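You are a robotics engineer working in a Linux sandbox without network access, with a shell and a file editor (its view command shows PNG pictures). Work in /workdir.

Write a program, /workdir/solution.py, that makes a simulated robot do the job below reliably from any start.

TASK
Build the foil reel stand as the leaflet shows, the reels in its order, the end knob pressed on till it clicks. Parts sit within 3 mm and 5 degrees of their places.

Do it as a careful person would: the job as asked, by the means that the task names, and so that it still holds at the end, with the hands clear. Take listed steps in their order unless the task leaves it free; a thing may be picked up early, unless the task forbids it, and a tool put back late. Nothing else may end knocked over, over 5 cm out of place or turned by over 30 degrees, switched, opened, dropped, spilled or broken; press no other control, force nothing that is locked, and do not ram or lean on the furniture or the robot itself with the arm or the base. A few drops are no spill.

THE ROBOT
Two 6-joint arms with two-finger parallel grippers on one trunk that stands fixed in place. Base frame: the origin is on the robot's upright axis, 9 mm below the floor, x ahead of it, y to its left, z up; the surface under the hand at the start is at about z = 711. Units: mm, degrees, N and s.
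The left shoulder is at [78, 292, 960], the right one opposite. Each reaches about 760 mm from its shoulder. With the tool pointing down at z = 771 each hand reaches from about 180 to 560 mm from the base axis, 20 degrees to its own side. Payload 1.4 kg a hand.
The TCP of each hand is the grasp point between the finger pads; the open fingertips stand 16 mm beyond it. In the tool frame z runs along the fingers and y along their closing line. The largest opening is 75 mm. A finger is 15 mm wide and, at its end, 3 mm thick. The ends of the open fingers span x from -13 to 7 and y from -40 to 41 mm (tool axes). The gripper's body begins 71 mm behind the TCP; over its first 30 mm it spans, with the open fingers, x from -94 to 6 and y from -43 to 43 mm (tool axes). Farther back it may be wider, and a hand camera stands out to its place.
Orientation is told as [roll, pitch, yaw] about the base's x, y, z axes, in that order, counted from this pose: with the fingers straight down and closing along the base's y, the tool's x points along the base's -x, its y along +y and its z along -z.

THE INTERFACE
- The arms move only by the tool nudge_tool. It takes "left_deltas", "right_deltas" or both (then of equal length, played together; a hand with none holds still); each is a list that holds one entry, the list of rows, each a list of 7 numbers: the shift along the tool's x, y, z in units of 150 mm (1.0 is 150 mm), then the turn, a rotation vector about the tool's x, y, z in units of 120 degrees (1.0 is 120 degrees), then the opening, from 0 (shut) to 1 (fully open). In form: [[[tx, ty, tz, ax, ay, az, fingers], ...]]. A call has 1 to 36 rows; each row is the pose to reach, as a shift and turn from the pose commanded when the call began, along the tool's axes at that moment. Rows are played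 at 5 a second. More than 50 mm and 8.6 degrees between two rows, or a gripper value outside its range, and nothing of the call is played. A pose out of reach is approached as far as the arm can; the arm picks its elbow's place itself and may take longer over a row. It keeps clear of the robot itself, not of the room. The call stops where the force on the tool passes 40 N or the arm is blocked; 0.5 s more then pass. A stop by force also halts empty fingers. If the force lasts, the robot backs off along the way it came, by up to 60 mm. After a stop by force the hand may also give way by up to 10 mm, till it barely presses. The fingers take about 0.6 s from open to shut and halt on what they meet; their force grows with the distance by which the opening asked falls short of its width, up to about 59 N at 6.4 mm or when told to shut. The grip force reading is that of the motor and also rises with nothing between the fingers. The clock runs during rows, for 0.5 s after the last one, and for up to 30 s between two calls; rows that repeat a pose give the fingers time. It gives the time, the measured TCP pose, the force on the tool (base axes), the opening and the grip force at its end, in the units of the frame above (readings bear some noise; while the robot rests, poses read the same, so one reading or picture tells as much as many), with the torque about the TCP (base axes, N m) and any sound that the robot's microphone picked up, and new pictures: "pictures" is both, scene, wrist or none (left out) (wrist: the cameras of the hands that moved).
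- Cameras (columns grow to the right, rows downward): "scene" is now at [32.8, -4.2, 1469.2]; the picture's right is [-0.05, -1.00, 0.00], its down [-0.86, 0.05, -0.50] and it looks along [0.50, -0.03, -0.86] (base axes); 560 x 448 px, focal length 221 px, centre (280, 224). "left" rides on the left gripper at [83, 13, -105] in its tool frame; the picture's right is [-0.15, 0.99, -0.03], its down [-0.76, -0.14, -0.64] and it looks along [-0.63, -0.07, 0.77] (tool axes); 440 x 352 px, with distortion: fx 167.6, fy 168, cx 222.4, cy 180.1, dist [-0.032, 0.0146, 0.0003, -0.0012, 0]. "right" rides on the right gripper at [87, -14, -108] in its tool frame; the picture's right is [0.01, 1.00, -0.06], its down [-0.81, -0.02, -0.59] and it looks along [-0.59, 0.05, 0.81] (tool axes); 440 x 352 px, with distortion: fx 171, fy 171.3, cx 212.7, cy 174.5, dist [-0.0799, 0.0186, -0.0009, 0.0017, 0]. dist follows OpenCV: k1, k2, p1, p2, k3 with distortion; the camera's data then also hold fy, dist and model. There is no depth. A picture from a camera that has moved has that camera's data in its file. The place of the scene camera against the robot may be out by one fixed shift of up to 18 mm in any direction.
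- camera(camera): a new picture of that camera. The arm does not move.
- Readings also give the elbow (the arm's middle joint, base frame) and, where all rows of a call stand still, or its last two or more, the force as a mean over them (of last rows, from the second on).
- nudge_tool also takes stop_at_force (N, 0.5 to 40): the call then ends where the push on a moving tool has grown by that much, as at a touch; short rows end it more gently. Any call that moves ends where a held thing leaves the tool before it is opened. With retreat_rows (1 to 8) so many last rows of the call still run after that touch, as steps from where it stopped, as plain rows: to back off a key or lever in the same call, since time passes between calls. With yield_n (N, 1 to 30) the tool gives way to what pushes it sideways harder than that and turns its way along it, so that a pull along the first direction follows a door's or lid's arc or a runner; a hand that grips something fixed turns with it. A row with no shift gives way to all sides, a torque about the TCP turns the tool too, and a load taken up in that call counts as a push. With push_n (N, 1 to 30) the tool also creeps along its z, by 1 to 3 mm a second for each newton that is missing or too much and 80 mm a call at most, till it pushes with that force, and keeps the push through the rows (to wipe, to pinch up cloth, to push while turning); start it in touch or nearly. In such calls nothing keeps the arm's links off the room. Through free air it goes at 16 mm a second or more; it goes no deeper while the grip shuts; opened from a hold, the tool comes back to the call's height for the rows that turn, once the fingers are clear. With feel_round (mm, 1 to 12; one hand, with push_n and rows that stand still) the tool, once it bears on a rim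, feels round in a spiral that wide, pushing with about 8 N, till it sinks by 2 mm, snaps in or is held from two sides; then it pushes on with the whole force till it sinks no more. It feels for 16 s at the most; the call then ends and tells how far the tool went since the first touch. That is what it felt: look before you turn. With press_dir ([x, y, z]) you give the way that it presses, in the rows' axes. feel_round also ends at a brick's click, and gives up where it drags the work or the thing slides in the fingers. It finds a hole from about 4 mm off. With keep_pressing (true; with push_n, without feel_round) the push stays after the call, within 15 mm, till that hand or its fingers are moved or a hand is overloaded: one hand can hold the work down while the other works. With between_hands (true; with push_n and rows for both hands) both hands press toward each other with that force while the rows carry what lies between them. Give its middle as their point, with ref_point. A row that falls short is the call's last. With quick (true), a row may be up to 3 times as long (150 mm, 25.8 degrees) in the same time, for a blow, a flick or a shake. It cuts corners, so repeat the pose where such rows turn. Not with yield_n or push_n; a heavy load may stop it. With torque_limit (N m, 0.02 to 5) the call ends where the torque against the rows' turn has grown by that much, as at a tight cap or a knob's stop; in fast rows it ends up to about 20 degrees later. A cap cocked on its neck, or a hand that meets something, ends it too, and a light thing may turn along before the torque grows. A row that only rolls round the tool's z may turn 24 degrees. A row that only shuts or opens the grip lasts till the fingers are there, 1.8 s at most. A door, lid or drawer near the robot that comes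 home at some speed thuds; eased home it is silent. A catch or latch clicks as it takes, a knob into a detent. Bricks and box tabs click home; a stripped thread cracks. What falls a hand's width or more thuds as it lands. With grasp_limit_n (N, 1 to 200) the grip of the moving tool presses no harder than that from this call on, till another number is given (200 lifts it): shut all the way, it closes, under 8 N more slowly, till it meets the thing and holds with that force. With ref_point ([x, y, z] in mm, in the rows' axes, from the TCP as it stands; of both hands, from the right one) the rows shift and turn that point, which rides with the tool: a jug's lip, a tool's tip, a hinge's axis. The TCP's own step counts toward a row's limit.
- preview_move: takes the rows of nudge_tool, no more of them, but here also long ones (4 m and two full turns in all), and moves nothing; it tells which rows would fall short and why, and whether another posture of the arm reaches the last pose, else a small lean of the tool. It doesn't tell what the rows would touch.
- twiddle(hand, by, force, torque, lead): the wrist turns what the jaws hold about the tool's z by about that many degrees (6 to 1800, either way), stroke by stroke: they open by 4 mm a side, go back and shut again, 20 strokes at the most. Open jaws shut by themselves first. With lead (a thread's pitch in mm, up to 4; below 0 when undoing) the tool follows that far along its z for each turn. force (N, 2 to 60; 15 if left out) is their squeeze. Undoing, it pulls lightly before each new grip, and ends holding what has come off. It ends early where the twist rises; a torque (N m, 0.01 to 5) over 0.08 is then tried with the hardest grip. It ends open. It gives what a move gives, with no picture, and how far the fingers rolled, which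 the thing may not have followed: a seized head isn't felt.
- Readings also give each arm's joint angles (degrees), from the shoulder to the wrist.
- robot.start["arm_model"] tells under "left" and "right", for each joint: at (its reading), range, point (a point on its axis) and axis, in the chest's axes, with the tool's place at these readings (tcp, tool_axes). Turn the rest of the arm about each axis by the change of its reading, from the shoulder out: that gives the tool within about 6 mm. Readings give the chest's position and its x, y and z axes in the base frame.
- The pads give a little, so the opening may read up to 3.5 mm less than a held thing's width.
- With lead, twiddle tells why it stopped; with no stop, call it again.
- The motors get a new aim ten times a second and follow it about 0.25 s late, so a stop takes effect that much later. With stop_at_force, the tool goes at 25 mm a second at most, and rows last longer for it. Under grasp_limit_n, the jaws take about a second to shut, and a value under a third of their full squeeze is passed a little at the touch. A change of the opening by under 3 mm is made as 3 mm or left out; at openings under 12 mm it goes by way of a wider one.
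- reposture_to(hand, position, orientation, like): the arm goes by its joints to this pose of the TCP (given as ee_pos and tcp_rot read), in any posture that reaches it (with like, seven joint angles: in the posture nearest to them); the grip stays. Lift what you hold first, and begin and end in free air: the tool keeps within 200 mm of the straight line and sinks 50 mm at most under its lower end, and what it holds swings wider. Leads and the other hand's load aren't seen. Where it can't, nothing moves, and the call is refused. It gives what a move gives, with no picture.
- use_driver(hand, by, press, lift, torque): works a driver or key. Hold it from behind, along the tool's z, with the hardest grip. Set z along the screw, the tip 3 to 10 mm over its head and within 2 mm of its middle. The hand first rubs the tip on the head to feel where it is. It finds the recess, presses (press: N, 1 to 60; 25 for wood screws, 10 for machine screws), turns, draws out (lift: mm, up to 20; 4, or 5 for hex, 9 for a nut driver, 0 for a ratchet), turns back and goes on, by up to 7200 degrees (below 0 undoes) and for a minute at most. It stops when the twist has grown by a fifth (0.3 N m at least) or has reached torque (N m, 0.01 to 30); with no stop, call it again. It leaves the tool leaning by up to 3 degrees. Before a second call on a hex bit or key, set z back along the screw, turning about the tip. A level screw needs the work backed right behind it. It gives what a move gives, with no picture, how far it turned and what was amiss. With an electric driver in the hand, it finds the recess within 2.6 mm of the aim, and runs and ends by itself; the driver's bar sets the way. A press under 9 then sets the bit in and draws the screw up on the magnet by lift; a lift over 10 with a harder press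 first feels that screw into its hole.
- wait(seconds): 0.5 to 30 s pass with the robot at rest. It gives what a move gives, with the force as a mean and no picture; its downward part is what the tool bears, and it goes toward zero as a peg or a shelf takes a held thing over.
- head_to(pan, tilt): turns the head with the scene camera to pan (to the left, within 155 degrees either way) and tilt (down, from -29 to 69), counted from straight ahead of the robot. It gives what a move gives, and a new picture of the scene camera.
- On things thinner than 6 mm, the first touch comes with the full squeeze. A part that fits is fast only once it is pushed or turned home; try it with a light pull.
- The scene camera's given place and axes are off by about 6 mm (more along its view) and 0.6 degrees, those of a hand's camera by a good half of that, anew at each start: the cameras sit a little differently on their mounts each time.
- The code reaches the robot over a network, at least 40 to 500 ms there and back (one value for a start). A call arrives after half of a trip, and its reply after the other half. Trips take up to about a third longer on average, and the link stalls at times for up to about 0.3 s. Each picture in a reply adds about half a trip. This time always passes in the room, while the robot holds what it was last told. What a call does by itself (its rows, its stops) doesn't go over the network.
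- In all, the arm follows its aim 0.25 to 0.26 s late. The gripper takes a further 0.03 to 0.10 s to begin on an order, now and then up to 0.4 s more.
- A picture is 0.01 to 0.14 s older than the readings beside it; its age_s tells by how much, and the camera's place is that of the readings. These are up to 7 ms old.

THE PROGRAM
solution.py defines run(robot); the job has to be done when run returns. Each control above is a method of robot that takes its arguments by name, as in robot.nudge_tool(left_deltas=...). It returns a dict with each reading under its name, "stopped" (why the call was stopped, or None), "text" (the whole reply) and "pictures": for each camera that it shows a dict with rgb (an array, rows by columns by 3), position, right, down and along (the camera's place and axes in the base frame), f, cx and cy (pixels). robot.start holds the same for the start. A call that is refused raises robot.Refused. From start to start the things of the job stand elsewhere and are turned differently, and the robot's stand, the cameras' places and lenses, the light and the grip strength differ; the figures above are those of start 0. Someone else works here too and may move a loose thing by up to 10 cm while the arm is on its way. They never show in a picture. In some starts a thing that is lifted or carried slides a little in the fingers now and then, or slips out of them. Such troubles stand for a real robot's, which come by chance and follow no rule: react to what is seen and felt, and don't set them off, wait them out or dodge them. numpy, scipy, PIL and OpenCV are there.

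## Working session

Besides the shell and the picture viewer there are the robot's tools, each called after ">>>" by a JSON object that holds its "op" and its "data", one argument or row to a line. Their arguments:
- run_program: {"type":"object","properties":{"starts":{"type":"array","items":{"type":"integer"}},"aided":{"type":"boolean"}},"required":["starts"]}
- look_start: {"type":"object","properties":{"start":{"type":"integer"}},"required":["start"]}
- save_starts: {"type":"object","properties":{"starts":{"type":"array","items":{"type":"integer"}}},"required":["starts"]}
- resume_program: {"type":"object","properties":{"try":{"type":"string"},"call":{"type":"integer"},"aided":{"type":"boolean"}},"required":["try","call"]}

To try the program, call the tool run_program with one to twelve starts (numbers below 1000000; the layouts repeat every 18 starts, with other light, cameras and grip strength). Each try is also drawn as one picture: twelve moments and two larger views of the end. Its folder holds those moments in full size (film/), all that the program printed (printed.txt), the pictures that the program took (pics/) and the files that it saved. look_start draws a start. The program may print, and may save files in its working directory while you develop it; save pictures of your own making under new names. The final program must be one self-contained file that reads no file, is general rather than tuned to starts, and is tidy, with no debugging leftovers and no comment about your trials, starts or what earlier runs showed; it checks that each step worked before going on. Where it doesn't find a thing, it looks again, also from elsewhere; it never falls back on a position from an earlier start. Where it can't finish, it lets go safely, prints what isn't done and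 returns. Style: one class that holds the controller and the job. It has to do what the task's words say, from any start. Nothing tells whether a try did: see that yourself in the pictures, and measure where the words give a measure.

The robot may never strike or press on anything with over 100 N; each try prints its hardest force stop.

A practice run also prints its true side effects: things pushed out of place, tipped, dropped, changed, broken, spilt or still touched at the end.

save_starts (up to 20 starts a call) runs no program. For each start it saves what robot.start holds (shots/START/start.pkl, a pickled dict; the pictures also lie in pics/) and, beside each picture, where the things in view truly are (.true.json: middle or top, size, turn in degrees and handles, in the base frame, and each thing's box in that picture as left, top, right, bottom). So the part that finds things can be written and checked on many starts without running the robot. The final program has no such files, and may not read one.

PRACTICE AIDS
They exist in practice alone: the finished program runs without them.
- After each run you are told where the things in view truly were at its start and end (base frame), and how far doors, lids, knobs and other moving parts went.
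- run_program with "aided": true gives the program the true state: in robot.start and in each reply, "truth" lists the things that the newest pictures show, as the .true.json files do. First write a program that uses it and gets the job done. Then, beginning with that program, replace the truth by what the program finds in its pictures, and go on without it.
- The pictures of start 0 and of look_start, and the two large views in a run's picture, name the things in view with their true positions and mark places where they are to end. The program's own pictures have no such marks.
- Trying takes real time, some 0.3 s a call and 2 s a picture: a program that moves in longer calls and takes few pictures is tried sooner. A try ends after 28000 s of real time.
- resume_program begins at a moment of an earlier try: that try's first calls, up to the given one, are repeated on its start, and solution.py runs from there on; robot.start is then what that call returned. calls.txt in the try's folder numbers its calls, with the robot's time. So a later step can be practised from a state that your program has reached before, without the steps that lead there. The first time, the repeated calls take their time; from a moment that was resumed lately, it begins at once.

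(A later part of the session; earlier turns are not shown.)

```bash
cd /workdir && cat src/job.py
```

```text
# The joints are springs with friction. A joint trails its aim by LAG degrees, and by LAG_PER_LOAD more for each N m that it bears;
# it hangs DROOP beyond it. Its gear twists by the share GIVE of that, and the first one has PLAY.
# A short pulse of KICK times the lag just breaks it loose, and it comes to rest some JOG_SCATTER off.
TABLE = 711.0
STIFFNESS = np.radians([80.0, 80, 80, 10, 10, 10])
LAG = np.array([0.65, 0.69, 0.63, 1.25, 1.12, 0.95])
LAG_PER_LOAD = np.array([0.13, 0.13, 0.11, 0.35, 0.35, 0.35])
DROOP = np.array([0, 0.3, 0.12, 0.08, 0, 0])
GIVE = np.array([0.05, 0.05, 0.03, 0.075, 0.085, 0.075])
PLAY = 0.16
KICK = np.array([1.45, 1.4, 1.35, 1.3, 1.4, 1.25])
JOG_SCATTER = np.array([0.05, 0.14, 0.2, 0.06, 0.06, 0.08])
PULSE_GAIN, LONGEST_PULSE = 0.5, 0.5
SUBSETS = np.array([row for row in product((0, 1), repeat=6) if 0 < sum(row) <= 4])
PARK = (250, 450, 1000, 0, -10, 20)
HOME = (330, 200, 980, 0, -10, 0)
LIFTS = (0, 50, 110, 180)
ENTRY = 1.3 * Z  # The spindle enters the first hole this far above where it comes to rest.
GLARE = 1.015  # The light cheeks make the row of reels look shorter by this factor.
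SURVEY = ((340, 330, 920, 0, 5, 25), (470, 290, 900, 20, 10, -100), (390, 220, 890, -20, -10, -60),
          (340, 150, 930, -15, -15, 15), (450, 70, 910, 0, -30, -15), (350, 50, 890, 10, 5, -115))
SURVEY_SHIFTS = np.array([(0, 0, 0, 0, 0, 0), (20, -20, 15, 0, -8, 8), (-25, 30, 25, 0, 4, -8)])


def posture(hand, values):
    """Joint angles for a place and orientation that are given for the left hand."""
    x, y, z, roll, pitch, yaw = np.array(values) * SIDE[hand] ** np.array([0, 1, 0, 1, 0, 1])
    return joints_for(hand, pose((x, y, z), tool_axes(roll, pitch, yaw)))


def between(rows, marks, wanted):
    return np.stack([np.interp(wanted, marks, column) for column in np.transpose(rows)], 1)


def spread_out(corners, spacing=3.0):
    """Points along a path through joint space, from its start on, at most so many degrees apart."""
    length = np.r_[0, np.cumsum(norm(np.diff(corners, axis=0), axis=1) + 1e-6)]
    return between(corners, length, np.linspace(0, length[-1], int(length[-1] / spacing) + 2))


def strides(hand, path):
    """The length of each step of a path, as a share of the longest row."""
    steps = change_to(forward(hand, path[:-1]), forward(hand, path[1:]))
    return np.maximum(norm(steps[:, :3], axis=1) / 48, norm(steps[:, 3:], axis=1) / 8.3) + 1e-6


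def headings(path):
    """For each step of a path, whether each joint is on its way up (1), down (-1) or at rest (0)."""
    steps = np.diff(path, axis=0)
    result = np.zeros(steps.shape)
    for joint, column in enumerate(steps.T):
        run = np.cumsum(np.r_[0, np.diff(np.sign(column)) != 0])
        total = np.bincount(run, column)[run]
        result[:, joint] = np.sign(total) * (np.abs(total) > 0.25)
    return result


def aims_for(arm, q, heading):
    """The aims that hold the joints at q against their friction and the arm's burden; the first joint is kept out of its play."""
    points, axes, tool = chain(arm.hand, q)
    torque = (axes * np.cross(carry(tool, arm.burden_at)[..., None, :] - points, arm.burden)).sum(-1) / 1000
    heading = np.where(heading == 0, np.eye(6)[0] * np.copysign(0.6, arm.aim - arm.q), heading)
    return q - DROOP + heading * (arm.lag + LAG_PER_LOAD * np.abs(joint_load(arm.hand, q) + torque)) - torque / STIFFNESS * (1 + GIVE)


def straight(arm, tools):
    """Joint readings along straight lines from where the tool is through these poses."""
    route, start = [], tool_of(arm)
    for goal in tools:
        change = change_to(start, goal)
        route += list(readings_for(arm, moved(start, np.outer(np.linspace(0, 1, int(norm(change) / 8) + 2)[1:], change))))
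        start = goal
    if (route < LOW - 3).any() or (route > HIGH + 3).any():
        raise RuntimeError(f"the {arm.hand} arm doesn't reach that far")
    return route


def set_poses(items, frames):
    for item, frame in zip(items, frames):
        item.pose = frame


class Builder:
    """Controls both arms and builds the stand."""

    def __init__(self, robot):
        self.robot, self.things, self.marks, self.clicks, self.scale = robot, {}, None, 0, 0.98
        self.arms, self.stand, self.lost, self.steps, self.surveys, self.sited = {}, [], [], [], 0, False
        for hand in SIDE:
            q = read_joints(hand, robot.start)
            self.arms[hand] = SimpleNamespace(
                hand=hand, q=q, aim=q, seen_at=q, sure=False, burden=np.zeros(3), burden_at=np.zeros(3), lag=LAG, kick=KICK,
                opening=75.0, gap=75.0, held=None, eye=inverse(read_pose(hand, robot.start)) @ view_of(robot.start['pictures'][hand]).given)

    # Moving
    def read(self, reply):
        self.reply = reply
        self.clicks += any(sound in reply['text'] for sound in ('click', 'snap'))
        for hand, arm in self.arms.items():
            q = read_joints(hand, reply)
            drive = arm.aim - q
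            q[0] = q[0] - PLAY * np.sign(drive[0]) if abs(drive[0]) > 0.15 else np.clip(arm.q[0], q[0] - PLAY, q[0] + PLAY)
            arm.q, arm.gap = q - GIVE * drive, reply[hand + '_finger_gap']
            if arm.held:
                arm.held.pose = tool_of(arm) @ arm.grip
        for arm in self.arms.values():
            if arm.held and arm.gap < 3:
                item, arm.held, arm.burden = arm.held, None, 0 * Z
                item.pose = lowered(item, item.pose)
                raise self.missing(item)

    def play(self, aims, **options):
        """Plays rows of joint aims, by hand; tells whether they ran to their end."""
        aims = {hand: np.vstack([self.arms[hand].aim, np.clip(rows, LOW, HIGH)]) for hand, rows in aims.items()}
        marks = np.r_[0, np.cumsum(np.ceil(np.max([strides(hand, rows) for hand, rows in aims.items()], 0)))]
        for first in np.arange(0, marks[-1], 36):
            chunk = {hand: between(rows, marks, np.arange(first, min(first + 36, marks[-1]) + 1)) for hand, rows in aims.items()}
            for hand, rows in chunk.items():
                steps = inverse(forward(hand, rows[0])) @ forward(hand, rows[1:])
                fingers = np.full(len(steps), self.arms[hand].opening / 75)
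                options[hand + '_deltas'] = [np.c_[steps[:, :3, 3] / 150, turn_of(steps) / 120, fingers].tolist()]
                self.arms[hand].aim = rows[-1]
            reply = self.robot.nudge_tool(**options)
            short = reply['stopped'] or 'as far as the arm can' in reply['text']
            for hand, arm in self.arms.items() if short else ():
                arm.aim, arm.sure = read_joints(hand, reply) if reply['stopped'] else arm.aim, False
            self.read(reply)
            if short:
                return False
        return True

    def glide(self, routes, pace=0.85):
        """Follows routes of joint readings, by hand, aiming ahead by the joints' lag, which an empty hand's moves teach."""
        paths = {hand: spread_out([self.arms[hand].q, *route], 1.0) for hand, route in routes.items()}
        marks = {hand: np.r_[0, np.cumsum(strides(hand, path))] for hand, path in paths.items()}
        speeds = np.r_[0.6, np.ones(int(max(length[-1] for length in marks.values()) / pace)), 0.6, 0.25]
        paths = {hand: between(path, marks[hand] / marks[hand][-1], np.r_[0, np.cumsum(speeds)] / speeds.sum()) for hand, path in paths.items()}
        if not self.play({hand: aims_for(self.arms[hand], path[1:], headings(path)) for hand, path in paths.items()}):
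            return False
        for hand, path in paths.items():
            arm = self.arms[hand]
            taught = headings(path)[-1] * (np.abs(path[-1] - path[-4]) > 0.5) * (arm.sure and not arm.held)
            arm.lag = np.clip(arm.lag + 0.1 * taught * np.clip(path[-1] - arm.q, -0.5, 0.5), 0.6 * LAG, 1.5 * LAG)
        return True

    def settle(self, arm, goal, point=(0, 0, 0), tolerance=(1, 1, 1, 1, 1, 1), axes=None, tries=10):
        """Jogs single joints until the tool is at its goal, as measured at a point of the tool and along these axes."""
        for attempt in range(tries + 1):
            tool = tool_of(arm)
            weight = np.kron(np.eye(2), np.eye(3) if axes is None else axes[:3, :3].T) @ lever(tool[:3, :3] @ point) / np.array(tolerance)[:, None]
            error, slope = weight @ change_to(tool, goal), weight @ jacobian(arm.hand, arm.q)
            if norm(error) < 1.2 + 1.5 * (attempt / tries) ** 2 or attempt == tries:
                return norm(error)
            slopes, size = slope * SUBSETS[:, None], (slope ** 2).sum(0)
            steps = np.linalg.solve(slopes.transpose(0, 2, 1) @ slopes + np.diag(0.03 * size), (error @ slopes)[..., None])[..., 0]
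            steps = np.sign(steps) * np.clip(np.abs(steps), 0.08, 1.0) * SUBSETS
            step = steps[(((error - steps @ slope.T) ** 2).sum(1) + (SUBSETS * JOG_SCATTER ** 2 + 0.03 * steps ** 2) @ size).argmin()]
            before, short, rest = arm.q, np.abs(step) < LONGEST_PULSE, 0.6 * np.eye(6)[0]
            rows = before + step * [np.zeros(6), np.where(short, 1 / PULSE_GAIN, 1), np.ones(6)]
            if not self.play({arm.hand: aims_for(arm, rows, np.sign(step) * [rest, np.where(short, arm.kick, 1), np.where(short, rest, 1)])}):
                raise RuntimeError(f'the {arm.hand} arm was stopped')
            made = (arm.q - before) * np.sign(step)
            missing = np.where(made < 0.035, 0.08, np.clip(0.4 * (np.abs(step) - made), -0.1, 0.06))
            arm.kick = np.clip(0.95 * arm.kick + 0.05 * KICK + missing * short * (step != 0), 0.75 * KICK, 1.2 * KICK)

    def reposture(self, arm, q):
        """Goes to a posture by an absolute order, after which the arm's aim is known for sure."""
        tool = forward(arm.hand, q)
        angles = Rotation.from_matrix(tool[:3, :3] @ DOWN).as_euler('xyz', degrees=True)
        reply = self.robot.reposture_to(hand=arm.hand, position=tool[:3, 3].tolist(), orientation=angles.tolist(), like=np.insert(q, 2, 0).tolist())
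        arm.aim, arm.sure = q, True
        self.read(reply)

    def other(self, arm):
        return self.arms['left' if arm.hand == 'right' else 'right']

    def free_arms(self):
        return [arm for arm in self.arms.values() if arm.opening]

    def others(self, *items):
        return [item for item in self.things.values() if not any(item is own for own in items)]

    def room(self, arm, path):
        """How much room the arm has at each of these postures."""
        balls, other = arm_balls(arm, path), self.other(arm)
        return np.minimum(clearance(balls, self.others(arm.held)), balls_apart(balls, arm_balls(other, other.q[None])[0]) - 15)

    def route(self, arm, goal):
        """The simplest route to a posture that keeps clear of everything, or None."""
        def lifted(q, height):
            tool = forward(arm.hand, q)
            back = unit((tool[:3, 3] - chain(arm.hand, q)[0][0]) * [1, 1, 0]) * max(0, height - 100) / 2
            return np.clip(joints_for(arm.hand, pose(Z * height - back) @ tool), LOW + 4, HIGH - 4)

        best, route = -np.inf, None
        for via, up, down in sorted(product((0, 1), LIFTS, LIFTS), key=lambda choice: np.dot(choice, (250, 1, 1))):
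            path = spread_out([arm.q, lifted(arm.q, up), *[posture(arm.hand, HOME)] * via, lifted(goal, down), goal], 2.0)
            room, count = self.room(arm, path), np.arange(len(path))
            spare = (room - np.minimum(25, np.minimum(room[0] + 1.5 * count, room[-1] + 1.5 * count[::-1]) - 2)).min()
            if spare > best and room[1:-1].min(initial=40) > min(5, room[0] - 1):
                best, route = spare, path
            if best >= 0:
                break
        return route

    def travel(self, arm, goal):
        if not arm.sure:
            self.reposture(arm, arm.q)
        route = self.route(arm, goal)
        if route is None:
            raise RuntimeError(f'the {arm.hand} arm has no clear way')
        if not self.glide({arm.hand: route[1:]}, 0.6 if arm.held else 0.85):
            raise RuntimeError(f'the {arm.hand} arm was stopped on its way')

    def slide(self, arm, tools, pace=0.25):
        """Moves the tool along straight lines through these poses."""
        if not self.glide({arm.hand: straight(arm, tools)}, pace):
            raise RuntimeError(f'the {arm.hand} arm was stopped')

    def park(self, arm):
        if norm(arm.q - posture(arm.hand, PARK)) > 5:
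            self.travel(arm, posture(arm.hand, PARK))

    def fingers(self, arm, opening, force=200):
        arm.opening = opening
        self.play({arm.hand: [aims_for(arm, arm.q, np.zeros(6))] * (7 if opening == 0 else 3)}, grasp_limit_n=force)

    # Seeing
    def hand_view(self, arm):
        """A new picture of a hand's camera, laid on the cloth's spots where they match."""
        view = view_of(self.robot.camera(camera=arm.hand)['pictures'][arm.hand])
        view.state, view.pose = SimpleNamespace(**vars(arm)), true_poses(arm, arm.errors)[1]
        for searches in [(9, 30)] if self.things else [(70,), (8,)]:
            view.spots = find_spots(view, 380)
            matches = (match_spots(view, self.marks, search) for search in searches)
            view.match = next((match for match in matches if match and match.share > 0.6), None)
            if view.match is None:
                break
            view.pose = view.match.pose
        return view

    def look(self, arm):
        """Takes a hand's picture and learns from it how the arm truly stands."""
        view = self.hand_view(arm)
        kept = np.r_[np.ones(24), np.full(6, 0.8 * np.exp(-norm(arm.q - arm.seen_at) / 30))]
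        outward = 0.3 * (stretch(arm.q) - stretch(arm.seen_at)) * np.cross(chain(arm.hand, arm.q)[1][1], Z)
        arm.errors, arm.seen_at = arm.errors * kept, arm.q
        arm.doubt = arm.doubt * np.outer(kept, kept) + np.diag((1 - kept ** 2) * ERROR_SPREAD ** 2)
        arm.doubt[12:15, 12:15] += np.outer(outward, outward)
        if view.match:
            _, camera, slope = true_poses(arm, arm.errors)
            surprise = change_to(camera, view.pose)
            spread = slope @ arm.doubt @ slope.T + 2 * inverse(view.match.firmness) + np.diag(VIEW_SPREAD ** 2)
            gain = arm.doubt @ slope.T @ inverse(spread * max(1, surprise @ np.linalg.solve(spread, surprise) / 25))
            arm.errors, arm.doubt = arm.errors + gain @ surprise, arm.doubt - gain @ slope @ arm.doubt
            view.surprise = surprise
        tool, view.pose, _ = true_poses(arm, arm.errors)
        if arm.held:
            arm.held.pose = tool @ arm.grip
        view.hands = [hand_of(other) for other in self.arms.values()]
        balance(view)
        return view

    def overview(self):
        """A new picture of the scene camera."""
        view = view_of(self.robot.camera(camera='scene')['pictures']['scene'])
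        view.pose, view.hands = self.scene.pose, [model(arm) for arm in self.arms.values() for model in (hand_of, limbs_of)]
< truncated lines 270-514 >
...r(arm, tilted(lean, 0, 1, -14))], 0.1)
                self.press_down(arm, frames[0], 2)
                if self.offset(item, frames[0])[2] < 6:
                    return self.add_to_stand(arm, frames[0])
            self.slide(arm, [raised(tool_of(arm), 30)])
        raise RuntimeError('a cheek does not go into its pocket')

    def set_reel(self, item, frames):
        """Lowers a reel beside its place and slides it there; the last one goes midway between its neighbours."""
        if item.kind == self.order[1]:
            frames = pose(X * np.mean([self.offset(self.things[name], frames[0])[0] for name in self.order[::2]])) @ frames
        arm = self.fetch(item, frames)
        self.bring(arm, frames[-1])
        entry = raised(frames[1], 2 * REEL_R * self.scale)
        self.slide(arm, [self.tools_for(arm, entry)])
        self.align(arm, entry, -Z * REEL_R, (0.6, 2, 2, 9, 0.7, 0.7))
        self.slide(arm, [self.tools_for(arm, frames[1])])
        self.slide(arm, [self.tools_for(arm, raised(frames[0], 3))], 0.1)
        self.align(arm, raised(frames[0], 2), 0 * Z, (0.6, 1.5, 2, 9, 1.5, 1.2), 6)
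        self.slide(arm, [self.tools_for(arm, raised(frames[0], -2))], 0.1)
        self.add_to_stand(arm, frames[0])

    def hold_down(self, arm):
        """Presses the base onto the table with shut fingertips."""
        base = self.stand[0]
        cost, tool = bracing(arm, base, self.others())
        if not np.isfinite(cost):
            raise RuntimeError("the base can't be held down")
        spot = inverse(base.pose) @ tool
        self.fingers(arm, 0)
        self.travel(arm, readings_for(arm, base.pose @ pose(BRACE_WAY) @ spot))
        self.refit_stand([self.look(arm)])
        self.slide(arm, base.pose @ pose(np.array([0.75 * BRACE_WAY, 10 * Z, -2 * Z])) @ spot, 0.2)
        arm.burden_at = np.array([6, 0, 16])
        self.bear(arm, 12 * Z)

    def thread(self, arm, frame):
        """Pushes the held spindle toward a pose in the stand's frame; once it is in the first hole, harder where it sticks."""
        weight, push, left, bias = arm.burden, 0, self.offset(arm.held, frame)[0], np.zeros(6)
        braced = tool_of(self.other(arm))
        for _ in range(40):
            entering = left > (SHAFT - 12) * self.scale
            wanted = pose(X * max(-4, left - (11 if entering else 13)) + ENTRY * entering) @ frame
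            arm.burden = weight + push * self.stand[0].pose[:3, 0]
            self.slide(arm, [self.tools_for(arm, moved(wanted, bias))], 0.15)
            bias = (0.6 * bias - 0.4 * self.offset(arm.held, wanted)) * (0, 1, 1, 0, 1, 1)
            before, left = left, self.offset(arm.held, frame)[0]
            push = push + 2 if before - left < 3 else max(0, push - 2 * (before - left > 11))
            if push > (0 if entering else 8) or left < -2 or norm(change_to(braced, tool_of(self.other(arm)))[:2]) > 5:
                break
        self.bear(arm, weight)

    def set_spindle(self, item, frames):
        """One hand holds the stand down while the other threads the spindle, aiming a little elsewhere each time it sticks."""
        arm = self.fetch(item, frames)
        helper, length = self.other(arm), SHAFT * self.scale
        self.travel(arm, readings_for(arm, self.tools_for(arm, frames[-1])))
        views = [self.look(arm)] + self.observe([helper], carry(placed(item), -X * (SHAFT - 20)), self.stand[0].pose[:3, :3] @ (0.2, 1, -0.4))
        self.refit_stand(views)
        self.refit_held(arm, views)
        self.hold_down(helper)
        try:
            for aside in (0 * Z, 1.5 * Z, -2 * Z, 3 * Z, 2.5 * Y, -2.5 * Y):
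                out = min(self.offset(item, frames[0])[0] + 12, length + 5)
                frame = frames[0] @ pose(axes=turn(np.degrees(np.cross(aside, X)) / length))
                start = pose(X * out + ENTRY * (out > length)) @ frame
                self.slide(arm, [self.tools_for(arm, start)], 0.15)
                if aside.any() and out > length:
                    self.refit_held(arm, [self.look(arm), self.look(helper)])
                self.align(arm, start, -X * SHAFT, (3, 0.7, 0.7, 9, 0.4, 0.4), 10 if out > length else 2)
                self.thread(arm, frame)
                self.refit_stand([self.look(helper)])
                if norm(self.offset(item, frames[0])[:3]) < 8:
                    self.release(helper, self.stand[0].pose[:3, :3] @ BRACE_WAY)
                    return self.add_to_stand(arm, frames[0])
        finally:
            if arm.held:
                self.slide(arm, [self.tools_for(arm, frames[-1])], 0.15)
        raise RuntimeError('the spindle does not go through')

    def squeeze(self, arm, backer):
        """Presses both hands toward each other along the stand, harder and harder; tells whether there was a click."""
        def press(forces):
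            aims = {hand: [] for hand in SIDE}
            for force, (one, sign) in product(forces, ((arm, -1), (backer, 1))):
                one.burden = sign * force * self.stand[0].pose[:3, 0]
                aims[one.hand].append(aims_for(one, starts[one.hand], np.zeros(6)))
                one.burden = 0 * Z
            return self.play(aims)

        clicks, starts = self.clicks, {one.hand: one.q for one in (arm, backer)}
        for hardest in range(2, 35, 2):
            if not press([hardest - 1, hardest]) or self.clicks > clicks:
                break
        if not self.reply['stopped']:
            press(np.linspace(hardest - 2, 0, 10))
        return self.clicks > clicks

    def set_knob(self, item, frames):
        """One hand holds the spindle by its head while the other presses the knob on; a light pull then draws the head home."""
        arm, spindle = self.fetch(item, frames), self.things['spindle']
        self.travel(arm, readings_for(arm, self.tools_for(arm, frames[-1])))
        backer = self.pinch_in_stand(spindle, [self.other(arm)])
        self.bring(arm, frames[-1])
        self.slide(arm, [self.tools_for(arm, frames[1])])
        for attempt, aside in enumerate((0 * Z, 0 * Z, 3 * Z, -3 * Z, 3 * Y, -3 * Y)):
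            self.slide(arm, [self.tools_for(arm, pose(aside - 18 * X) @ frames[0])], 0.15)
            for depth, tries in ((-16, 10), (-9, 3)):
                self.align(arm, pose(aside + depth * X) @ frames[0], X * KNOB_HALF, (2, 0.7, 0.7, 9, 0.7, 0.7), tries)
            self.slide(arm, [self.tools_for(arm, frames[0])], 0.1)
            if self.offset(item, frames[0])[0] > -7.5 - attempt and self.squeeze(arm, backer):
                self.release(backer, leeway(spindle))
                self.bear(arm, 3.2 * self.stand[0].pose[:3, 0])
                return self.add_to_stand(arm, frames[0])
            self.slide(arm, [self.tools_for(arm, frames[1])], 0.15)
        raise RuntimeError('the knob did not click')

    def gauge_reels(self, places):
        """How far each of some reels, given by name, lies from its place along the stand, as seen from above."""
        base = self.stand[0]
        for aside in (0.3, 0, 0.6):
            for view in self.observe(self.free_arms(), carry(base.pose, Z * (TROUGH_Z + REEL_R)), base.pose[:3, :3] @ (0, aside, -1)):
                self.refit_stand([view])
                middles = self.scale * np.clip(list(places.values()), -3 * REEL_HALF, 3 * REEL_HALF)
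                axis = raised(base.pose, self.scale * (TROUGH_Z + 0.5))
                shifts = [gauge_reel(view, axis @ pose(X * x), self.scale, self.stand[1:3]) for x in middles]
                if None not in shifts:
                    found = (middles + shifts) * GLARE
                    set_poses([self.things[name] for name in places], axis @ pose(np.outer(found, X)))
                    return {name: x - self.scale * places[name] for name, x in zip(places, found)}
        raise RuntimeError("the reels can't be seen")

    def slide_reel(self, reel, distance):
        """Moves a reel along the stand, lifted just clear of what it rests on."""
        arm, along = self.pinch_in_stand(reel, self.free_arms()), self.stand[0].pose[:3, 0]
        goal = pose(distance * along + 1.9 * Z) @ tool_of(arm)
        if abs(distance) > 3.5:
            self.slide(arm, [pose(-np.sign(distance) * along) @ goal], 0.06)
        self.settle(arm, goal, arm.grip[:3, 3], (0.4, 0.9, 0.7, 3, 2, 2), self.stand[0].pose)
        self.release(arm, leeway(reel))

    def space_reels(self, places, allowed):
        """Slides the reels that were jostled or dragged along back to these places, given by name from left to right."""
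        for slack in (0, 0.2, 0.4, 0.6, 0.8, 1.0):
            errors = self.gauge_reels(places)
            if max(map(abs, errors.values())) < allowed + slack:
                return errors
            for sign in (-1, 1):
                for name in list(places)[::sign]:
                    if sign * errors[name] > allowed - 0.3:
                        self.slide_reel(self.things[name], -errors[name])
        raise RuntimeError('the reels do not stay in their places')

    def set_bar(self, item, frames):
        arm = self.fetch(item, frames)
        for _ in range(3):
            self.bring(arm, frames[-1])
            self.slide(arm, [self.tools_for(arm, frames[1])])
            self.align(arm, frames[1], 0 * Z, (0.6, 0.6, 2, 1.2, 0.7, 0.4))
            self.press_down(arm, frames[0], 3)
            if self.offset(item, frames[0])[2] < 5:
                return self.add_to_stand(arm, frames[0])
            self.slide(arm, [raised(tool_of(arm), 25)])
        raise RuntimeError('the top bar does not go onto the pegs')

    def set_down(self, arm, place):
        """Sets the held part down at a place outside the stand."""
        item = arm.held
        self.travel(arm, readings_for(arm, raised(place, 35) @ inverse(arm.grip)))
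        self.refit_held(arm, [self.look(arm)])
        self.slide(arm, [raised(place, height) @ inverse(arm.grip) for height in (25, -4)], 0.15)
        self.release(arm, leeway(item))
        item.pose = place
        if not self.refit([item], [self.look(arm)], 3, 3, 0.2, 0, 0, 2):
            raise self.missing(item)

    def shift(self, item, place, regrips=2):
        self.set_down(self.lift(item, approach(item, place), self.free_arms(), regrips), place)

    def set_base(self):
        """Brings the base, green edge to the robot, to where both arms can build on it; the top bar makes way."""
        base, bar = self.things['base'], self.things['bar']
        for arm in self.arms.values():
            if arm.held:
                self.set_down(arm, arm.held.origin)
        cost, site = choose_site(self.arms, self.things, self.steps, self.depth)
        free_cost, free_site = choose_site(self.arms, {name: item for name, item in self.things.items() if item is not bar}, self.steps, self.depth)
        if free_cost + 2 < cost:
            reserved = [thing('base', free_site @ pose(X * x), self.scale) for x in (0, -170)]
            _, place = staging_place(self.free_arms(), bar, free_site @ self.steps[-1][1], self.others() + reserved, self.depth)
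            if place is not None:
                self.shift(bar, place)
                site = free_site
        if site is None:
            raise RuntimeError('there is no place at which the arms can build the stand')
        if not np.allclose(site, base.pose):
            self.shift(base, site)
        self.sited = True

    def read_leaflet(self):
        """The reels' order, read from close by."""
        leaflet, views = self.things['leaflet'], []
        sheet = placed(leaflet) @ SHEET
        for aside in (0, 0.5, -0.5):
            views += self.observe(list(self.arms.values()), carry(sheet, (50, 75, 0)), sheet[:3, :3] @ (aside, 0, -1))
            self.refit([leaflet], views, 3, 3, 1, 0.5, 0.5, 1)
            order, margin = read_order(views, leaflet, self.others(leaflet))
            if margin > 0.35:
                return order
        raise RuntimeError("the leaflet can't be read")

    def prepare(self):
        self.find_all(self.survey())
        self.stand = [self.things['base']]
        for arm in self.arms.values():
            self.park(arm)
        self.order = self.read_leaflet()
        self.steps = seats(self.order, self.scale)

    def recover(self):
        """Frees the hands of all but a part that is being carried, and searches for what is lost."""
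        for arm in self.arms.values():
            if not arm.held and not arm.opening:
                self.release(arm, 60 * Z)
        for arm in self.free_arms():
            self.park(arm)
            arm.opening = 75.0
        while self.lost:
            self.find_again(self.lost[-1])
            if self.lost.pop().kind == 'base' and len(self.stand) == 1:
                self.sited = False

    def persist(self, action, *arguments, attempts=8):
        """Does something, after each trouble again from how things then stand; tells whether it got done."""
        for attempt in range(attempts):
            try:
                if attempt:
                    self.recover()
                action(*arguments)
                return True
            except (RuntimeError, ValueError, LookupError, self.robot.Refused) as trouble:
                print(f'Trouble: {trouble}')
        return False

    def set_part(self, item, frames):
        if not self.sited:
            self.set_base()
        if len(self.free_arms()) == 2 and self.seated(item, frames[0]):
            item.pose = self.stand[0].pose @ frames[0]
            return self.stand.append(item)
        if item.kind == self.order[1] and len(self.free_arms()) == 2:
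            neighbours = {name: dict(self.steps)[name][0, 0, 3] / self.scale for name in self.order if name != item.kind}
            self.space_reels(neighbours, 1.8)
        getattr(self, 'set_reel' if item.kind in REELS else 'set_' + item.kind)(item, frames)

    def do_step(self, name, frames):
        if name in ('spindle', 'bar'):
            places = dict(zip(self.order, (np.arange(4) - 1.5) * REEL_PITCH))
            self.spaced = self.persist(self.space_reels, places, 1.4 if name == 'bar' else 2.0, attempts=2)
        return self.persist(self.set_part, self.things[name], frames)

    def withdraw(self):
        """Puts back what the hands still hold and takes them clear."""
        self.lost.clear()
        for arm in self.arms.values():
            if arm.held:
                self.set_down(arm, arm.held.origin)
        self.recover()

    def run(self):
        built = self.persist(self.prepare) and self.persist(self.set_base) and all(self.do_step(*step) for step in self.steps)
        clear = self.persist(self.withdraw)
        if not built:
            print('Not done. Not fitted:', ', '.join(name for name, _ in self.steps[len(self.stand) - 1:]) or 'all parts')
        elif not self.spaced:
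            print("Not done: the reels aren't evenly spaced.")
        if not clear:
            print("Not done: the hands couldn't be taken clear.")


def run(robot):
    Builder(robot).run()
```

```bash
cd /workdir && sed -n 268,516p src/job.py
```

```text
        view = view_of(self.robot.camera(camera='scene')['pictures']['scene'])
        view.pose, view.hands = self.scene.pose, [model(arm) for arm in self.arms.values() for model in (hand_of, limbs_of)]
        view.spots = find_spots(view, 900)
        balance(view)
        return view

    def survey(self):
        """Looks over the table with all cameras, maps the cloth's spots and measures both arms' errors; each time from elsewhere."""
        shift = SURVEY_SHIFTS[self.surveys % len(SURVEY_SHIFTS)]
        self.things, self.surveys = {}, self.surveys + 1
        for arm in self.arms.values():
            arm.errors = ERROR_MEAN - TABLE * (np.arange(30) == 14)
        self.glide({hand: [posture(hand, PARK)] for hand in SIDE})
        for hand, arm in self.arms.items():
            self.reposture(arm, posture(hand, PARK))
        scene = view_of(self.robot.head_to(pan=float(shift[5]), tilt=60)['pictures']['scene'])
        scene.pose[2, 3] -= TABLE
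        scene.spots = find_spots(scene, 900)
        self.marks = on_level(scene.pose, scene.spots)[:, :2]
        scene.match = SimpleNamespace(spots=np.arange(len(self.marks)), marks=np.arange(len(self.marks)))
        views = []
        for stops in zip(SURVEY, SURVEY[::-1]):
            self.glide({hand: [posture(hand, stop + shift)] for hand, stop in zip(SIDE, stops)})
            views += [view for view in map(self.hand_view, self.arms.values()) if view.match]
        self.marks, found = survey_fit(scene, views, self.marks, TABLE)
        for hand, arm in self.arms.items():
            arm.errors, arm.doubt = found[hand]
        for view in views:
            view.state.errors = self.arms[view.state.hand].errors
            view.hands = [hand_of(view.state)]
        for view in [scene] + views:
            balance(view)
        self.scene, self.depth = scene, table_depth(self.marks)
        self.things['trunk'] = thing('trunk', pose(found['left'][0][12:15]))
        return [scene] + views

    def find_all(self, views):
        for kind in ('leaflet', 'base', 'cheek rack', 'bar', 'reel rack', 'knob rack', 'spindle rack'):
            found = find_group(views, kind, self.others(), (self.depth > -25) | (kind == 'leaflet'), self.scale)
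            if not found:
                raise RuntimeError(f'the {kind} was not found')
            self.things.update(found)
            self.scale = found['base'].scale if kind == 'base' else self.scale
            self.depth = table_depth(self.marks, self.others())

    def find_again(self, item):
        """Searches for a thing that is no longer where it was, at each place where its colour shows, from three sides."""
        group, views, before = self.stand if item is self.stand[0] else [item], [self.overview()], item.pose
        known, allowed = self.others(*group), self.depth > -25
        mark_strays(views[0], item, known)
        footprint = FOOTPRINTS.get(item.kind) or stands_out('stray', 25, np.full(2, 0.5 * item.shape[0].radius))
        places = [frame[:3, 3] for _, frame in search(views, footprint, known if item.kind in FOOTPRINTS else [], allowed, 2)]
        for place in places[:1] + [before[:3, 3]] + places[1:]:
            for sight in (X - 2 * Z, Y - Z, -Y - Z):
                views = views[:1] + views[1:][-2:] + self.observe(self.free_arms(), place * [1, 1, 0] + 25 * Z, sight)
                found = item.kind in FOOTPRINTS and find_group(views, item.kind, known, allowed, self.scale)
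                if found:
                    return set_poses(group, [found[item.kind].pose @ inverse(before) @ member.pose for member in group])
            if item.kind != 'base' and find_loose(views, item, known, place):
                return
        raise RuntimeError(f'the {item.kind} was not found')

    def refit(self, items, views, *deviations, axes=None, drifts=()):
        """Corrects the pose of some things and tells whether they are there.

        It goes beyond these deviations, or starts from these drifts, only where that fits clearly better.
        """
        before = best = [item.pose for item in items]
        share, count = 0.47, 6
        for widening, drift in [(1, 0 * Z), (4, 0 * Z), *product([2], drifts)]:
            if share < 0.9:
                set_poses(items, pose(drift) @ before)
                fit = fit_things(views, items, self.others(*items), widening ** 2 * spread_of(*deviations, axes=axes))
                if fit.share > share + 0.08 and fit.count > count:
                    best, share, count = [item.pose for item in items], fit.share, 0.7 * fit.count
        set_poses(items, best)
        return best is not before

    def missing(self, item):
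        """Notes that a thing has to be searched for."""
        self.lost.append(item)
        return RuntimeError(f'the {item.kind} is not where it was')

    def refit_stand(self, views):
        """Corrects the stand's pose by its base and cheeks, or by the base alone if they lean."""
        before = np.array([item.pose for item in self.stand])
        if not any(self.refit(self.stand[:count], views, 2, 2, 0.2, 0.06, 0.06, 1, axes=before[0]) for count in (3, 1)):
            raise self.missing(self.stand[0])
        set_poses(self.stand, self.stand[0].pose @ inverse(before[0]) @ before)

    def refit_held(self, arm, views):
        """Corrects how a part sits in the fingers; if it has slid far down in them, the other hand looks at it from the side."""
        item, before, tool, helper = arm.held, arm.held.pose, tool_of(arm), self.other(arm)
        seen = self.refit([item], views, 1.5, 0.4, 2.0, 0.4, 1.5, 0.4, axes=tool, drifts=np.outer((-8, -16, -24), Z))
        if helper.opening and (not seen or norm(change_to(before, item.pose)[:3]) > 8 or arm.gap < 10):
            side = np.sign((before[:3, 3] - (60, 300 * SIDE[helper.hand], 0)) @ tool[:3, 1])
            views = views + self.observe([helper], carry(before, item.shape[0].middle), side * tool[:3, 1] - 0.6 * Z)
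            self.park(helper)
            if not self.refit([item], views, 2, 0.8, 2, 0.8, 2, 2, axes=tool, drifts=np.outer(range(-40, 0, 8), Z)):
                raise RuntimeError(f"the {item.kind} can't be made out in the fingers")
        arm.grip = inverse(tool) @ item.pose

    def observe(self, arms, target, sight):
        """Looks at a point, as nearly along a line of sight as one of these arms can."""
        options = [(cost, k, q) for k, arm in enumerate(arms) for cost, q in viewpoints(arm, target, unit(sight))]
        for _, k, q in sorted(options, key=lambda option: option[0]):
            if clearance(arm_balls(arms[k], q[None]), self.others())[0] > 22:
                if self.other(arms[k]).opening:
                    self.park(self.other(arms[k]))
                if self.room(arms[k], q[None])[0] > 22 and self.route(arms[k], q) is not None:
                    self.travel(arms[k], q)
                    return [self.look(arms[k])]
        return []

    # Handling
    def pinch(self, item, hold):
        """Closes the fingers on a part as planned; gives its pose in the tool's frame."""
        arm, handling = hold.arm, HANDLING[item.kind]
        if not np.isfinite(hold.cost):
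            raise RuntimeError(f'no arm can take the {item.kind} to its place')
        if self.other(arm).opening:
            self.park(self.other(arm))
        arm.opening = min(75, hold.width + SPARE_OPENING)
        self.travel(arm, readings_for(arm, pose(leeway(item)) @ item.pose @ hold.first @ hold.grasp))
        views = [self.look(arm)]
        if any(item is part for part in self.stand):
            self.refit_stand(views)
        elif not self.refit([item], views, 1.2, 1.2, 0.3, 0, 0, 1, axes=pose()):
            raise self.missing(item)
        tool = item.pose @ hold.first @ hold.grasp
        self.slide(arm, [pose(0.75 * leeway(item)) @ tool, tool])
        self.settle(arm, tool, tolerance=(0.8, 0.8, 1.1, 1.2, 1.2, 1))
        self.fingers(arm, 0, handling.force)
        if abs(arm.gap + 1 - hold.width) > 4:
            raise RuntimeError(f'the fingers missed the {item.kind}')
        return pinched(inverse(tool_of(arm)) @ item.pose @ hold.first, inverse(hold.grasp)) @ inverse(hold.last)

    def pinch_in_stand(self, item, arms):
        """Closes one of these hands on a part of the stand; gives that arm."""
        hold = best_hold(arms, item, item.pose, item.pose[None], self.others())
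        hold.arm.grip = self.pinch(item, hold)
        hold.arm.burden_at = hold.arm.grip[:3, 3]
        return hold.arm

    def lift(self, item, frames, arms, regrips):
        """Lifts a part, held so that it can be brought to these frames, if need be by way of other places; gives the arm that holds it."""
        hold = best_hold(arms, item, item.pose, frames, self.others())
        if regrips and hold.cost > (4 if item.kind in ('base', 'bar') else 12):
            cost, place = staging_place(self.free_arms(), item, frames, self.others(), self.depth)
            if cost >= hold.cost:
                place = None if hold.cost < np.inf else open_place(self.free_arms(), item, self.others(), self.depth)
            if place is not None:
                self.shift(item, place, regrips - 1)
                return self.lift(item, frames, arms, regrips - 1 if cost == np.inf else 0)
        arm, handling = hold.arm, HANDLING[item.kind]
        arm.grip, arm.held = self.pinch(item, hold), item
        item.origin = tool_of(arm) @ arm.grip
        arm.burden, arm.burden_at = -Z * handling.weight, carry(arm.grip, item.shape[0].middle * self.scale)
        self.slide(arm, [raised(tool_of(arm), handling.lift)])
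        return arm

    def fetch(self, item, frames):
        """Gives an arm that holds a part so that it can be brought to these poses in the stand's frame."""
        holders = [arm for arm in self.arms.values() if arm.held is item]
        return holders[0] if holders else self.lift(item, self.stand[0].pose @ frames, fit_for(item, self.free_arms()), 2)

    def tools_for(self, arm, frames):
        """The tool poses at which the held part has these poses in the stand's frame."""
        return self.stand[0].pose @ frames @ inverse(arm.grip)

    def align(self, arm, frame, point, tolerance, tries=10):
        """Settles the held part at a pose in the stand's frame, as measured at a point of the part."""
        return self.settle(arm, self.tools_for(arm, frame), carry(arm.grip, point * self.scale), tolerance, self.stand[0].pose, tries)

    def offset(self, item, frame):
        """How far a part lies from a pose in the stand's frame."""
        return change_to(frame, inverse(self.stand[0].pose) @ item.pose)

    def seated(self, item, frame):
        return (np.abs(self.offset(item, frame @ likenesses(item)[0])) < (10, 4, 4, 6.5, 5, 6)).all(1).any()

    def bear(self, arm, burden):
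        """Stays in place while the force on the hand changes to this one."""
        start, aims = arm.q, []
        for arm.burden in np.linspace(arm.burden, burden, int(norm(burden - arm.burden) / 2) + 3)[1:]:
            aims.append(aims_for(arm, start, np.zeros(6)))
        self.play({arm.hand: aims})

    def release(self, arm, way):
        """Opens the fingers and draws the hand away."""
        if norm(arm.burden) > 3:
            self.bear(arm, 0 * Z)
        arm.held, arm.burden = None, 0 * Z
        self.fingers(arm, min(75, arm.gap + min(SPARE_OPENING, arm.gap + 3)))
        self.slide(arm, [pose(way) @ tool_of(arm)])

    # The job
    def press_down(self, arm, frame, force):
        """Lowers the held part to a pose in the stand's frame, pressing with about this force if it gets there."""
        self.slide(arm, [self.tools_for(arm, frame)], 0.15)
        weight, arm.burden = arm.burden, arm.burden + force * Z
        self.play({arm.hand: [aims_for(arm, arm.q, np.eye(6)[1])] * 2})
        arm.burden = weight

    def add_to_stand(self, arm, frame):
        """Lets go of a part that is in its seat and checks how it sits, if need be from the front too."""
        item = arm.held
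        self.release(arm, leeway(item))
        views = [self.look(arm)]
        for sight in ((0.4, 1, -0.9), (-0.4, 1, -0.9), None):
            item.pose = self.stand[0].pose @ frame
            self.refit_stand(views[-1:])
            item.pose = self.stand[0].pose @ frame
            if item.kind in ('spindle', 'knob'):
                seen = self.refit([item], views, 1.5, 0.3, 0.3, 0, 0.1, 0.1, axes=item.pose)
            else:
                seen = self.refit([item], views, 1, 0.5, 0.7, 0.5, 0.7, 0.7, axes=item.pose, drifts=np.outer((7, 14), Z))
            if seen and self.seated(item, frame):
                return self.stand.append(item)
            if sight:
                views += self.observe(self.free_arms(), item.pose[:3, 3], self.stand[0].pose[:3, :3] @ sight)
        raise RuntimeError(f'the {item.kind} does not sit right') if seen else self.missing(item)

    def bring(self, arm, frame):
        """Carries the held part to a pose in the stand's frame and takes a look at both."""
        self.travel(arm, readings_for(arm, self.tools_for(arm, frame)))
        views = [self.look(arm)]
        self.refit_held(arm, views)
        self.refit_stand(views)
        return views

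    def set_cheek(self, item, frames):
        """Dips one corner of the tenon into the pocket, draws it into the pocket's corner and rights the cheek."""
        def tilted(lean, share, ahead, height):
            inward = np.array([-np.sign(mouth[0, 3]), lean, 0])
            corner = (inward * (CHEEK_A, TENON_B, 0) - Z * TENON) * self.scale
            tilt = turn(share * np.cross(Z, inward * (10, 6, 0)))
            return pose(inward * (0.7, 1, 0) * ahead + Z * height) @ mouth @ pose(corner, tilt) @ pose(-corner)

        arm, mouth = self.fetch(item, frames), raised(frames[0], TENON * self.scale)
        for lean in 2 * sorted((1, -1), key=lambda lean: strain(arm, self.tools_for(arm, tilted(lean, 1, 0, 0)))):
            self.bring(arm, tilted(lean, 1, -5, 36))
            self.slide(arm, [self.tools_for(arm, tilted(lean, 1, -2.5, 4))], 0.2)
            self.align(arm, tilted(lean, 1, -2.5, 4), -Z * TENON, (0.8, 0.8, 2, 1.2, 1.2, 0.7))
            self.slide(arm, [self.tools_for(arm, tilted(lean, *stage)) for stage in ((1, -2.5, -2.5), (1, 6, -4), (0.5, 4, -10))], 0.06)
            if self.offset(item, tilted(lean, 0.5, 0, 0))[2] < -3.5:
                self.slide(arm, [self.tools_for(arm, tilted(lean, 0, 1, -14))], 0.1)
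                self.press_down(arm, frames[0], 2)
                if self.offset(item, frames[0])[2] < 6:
```

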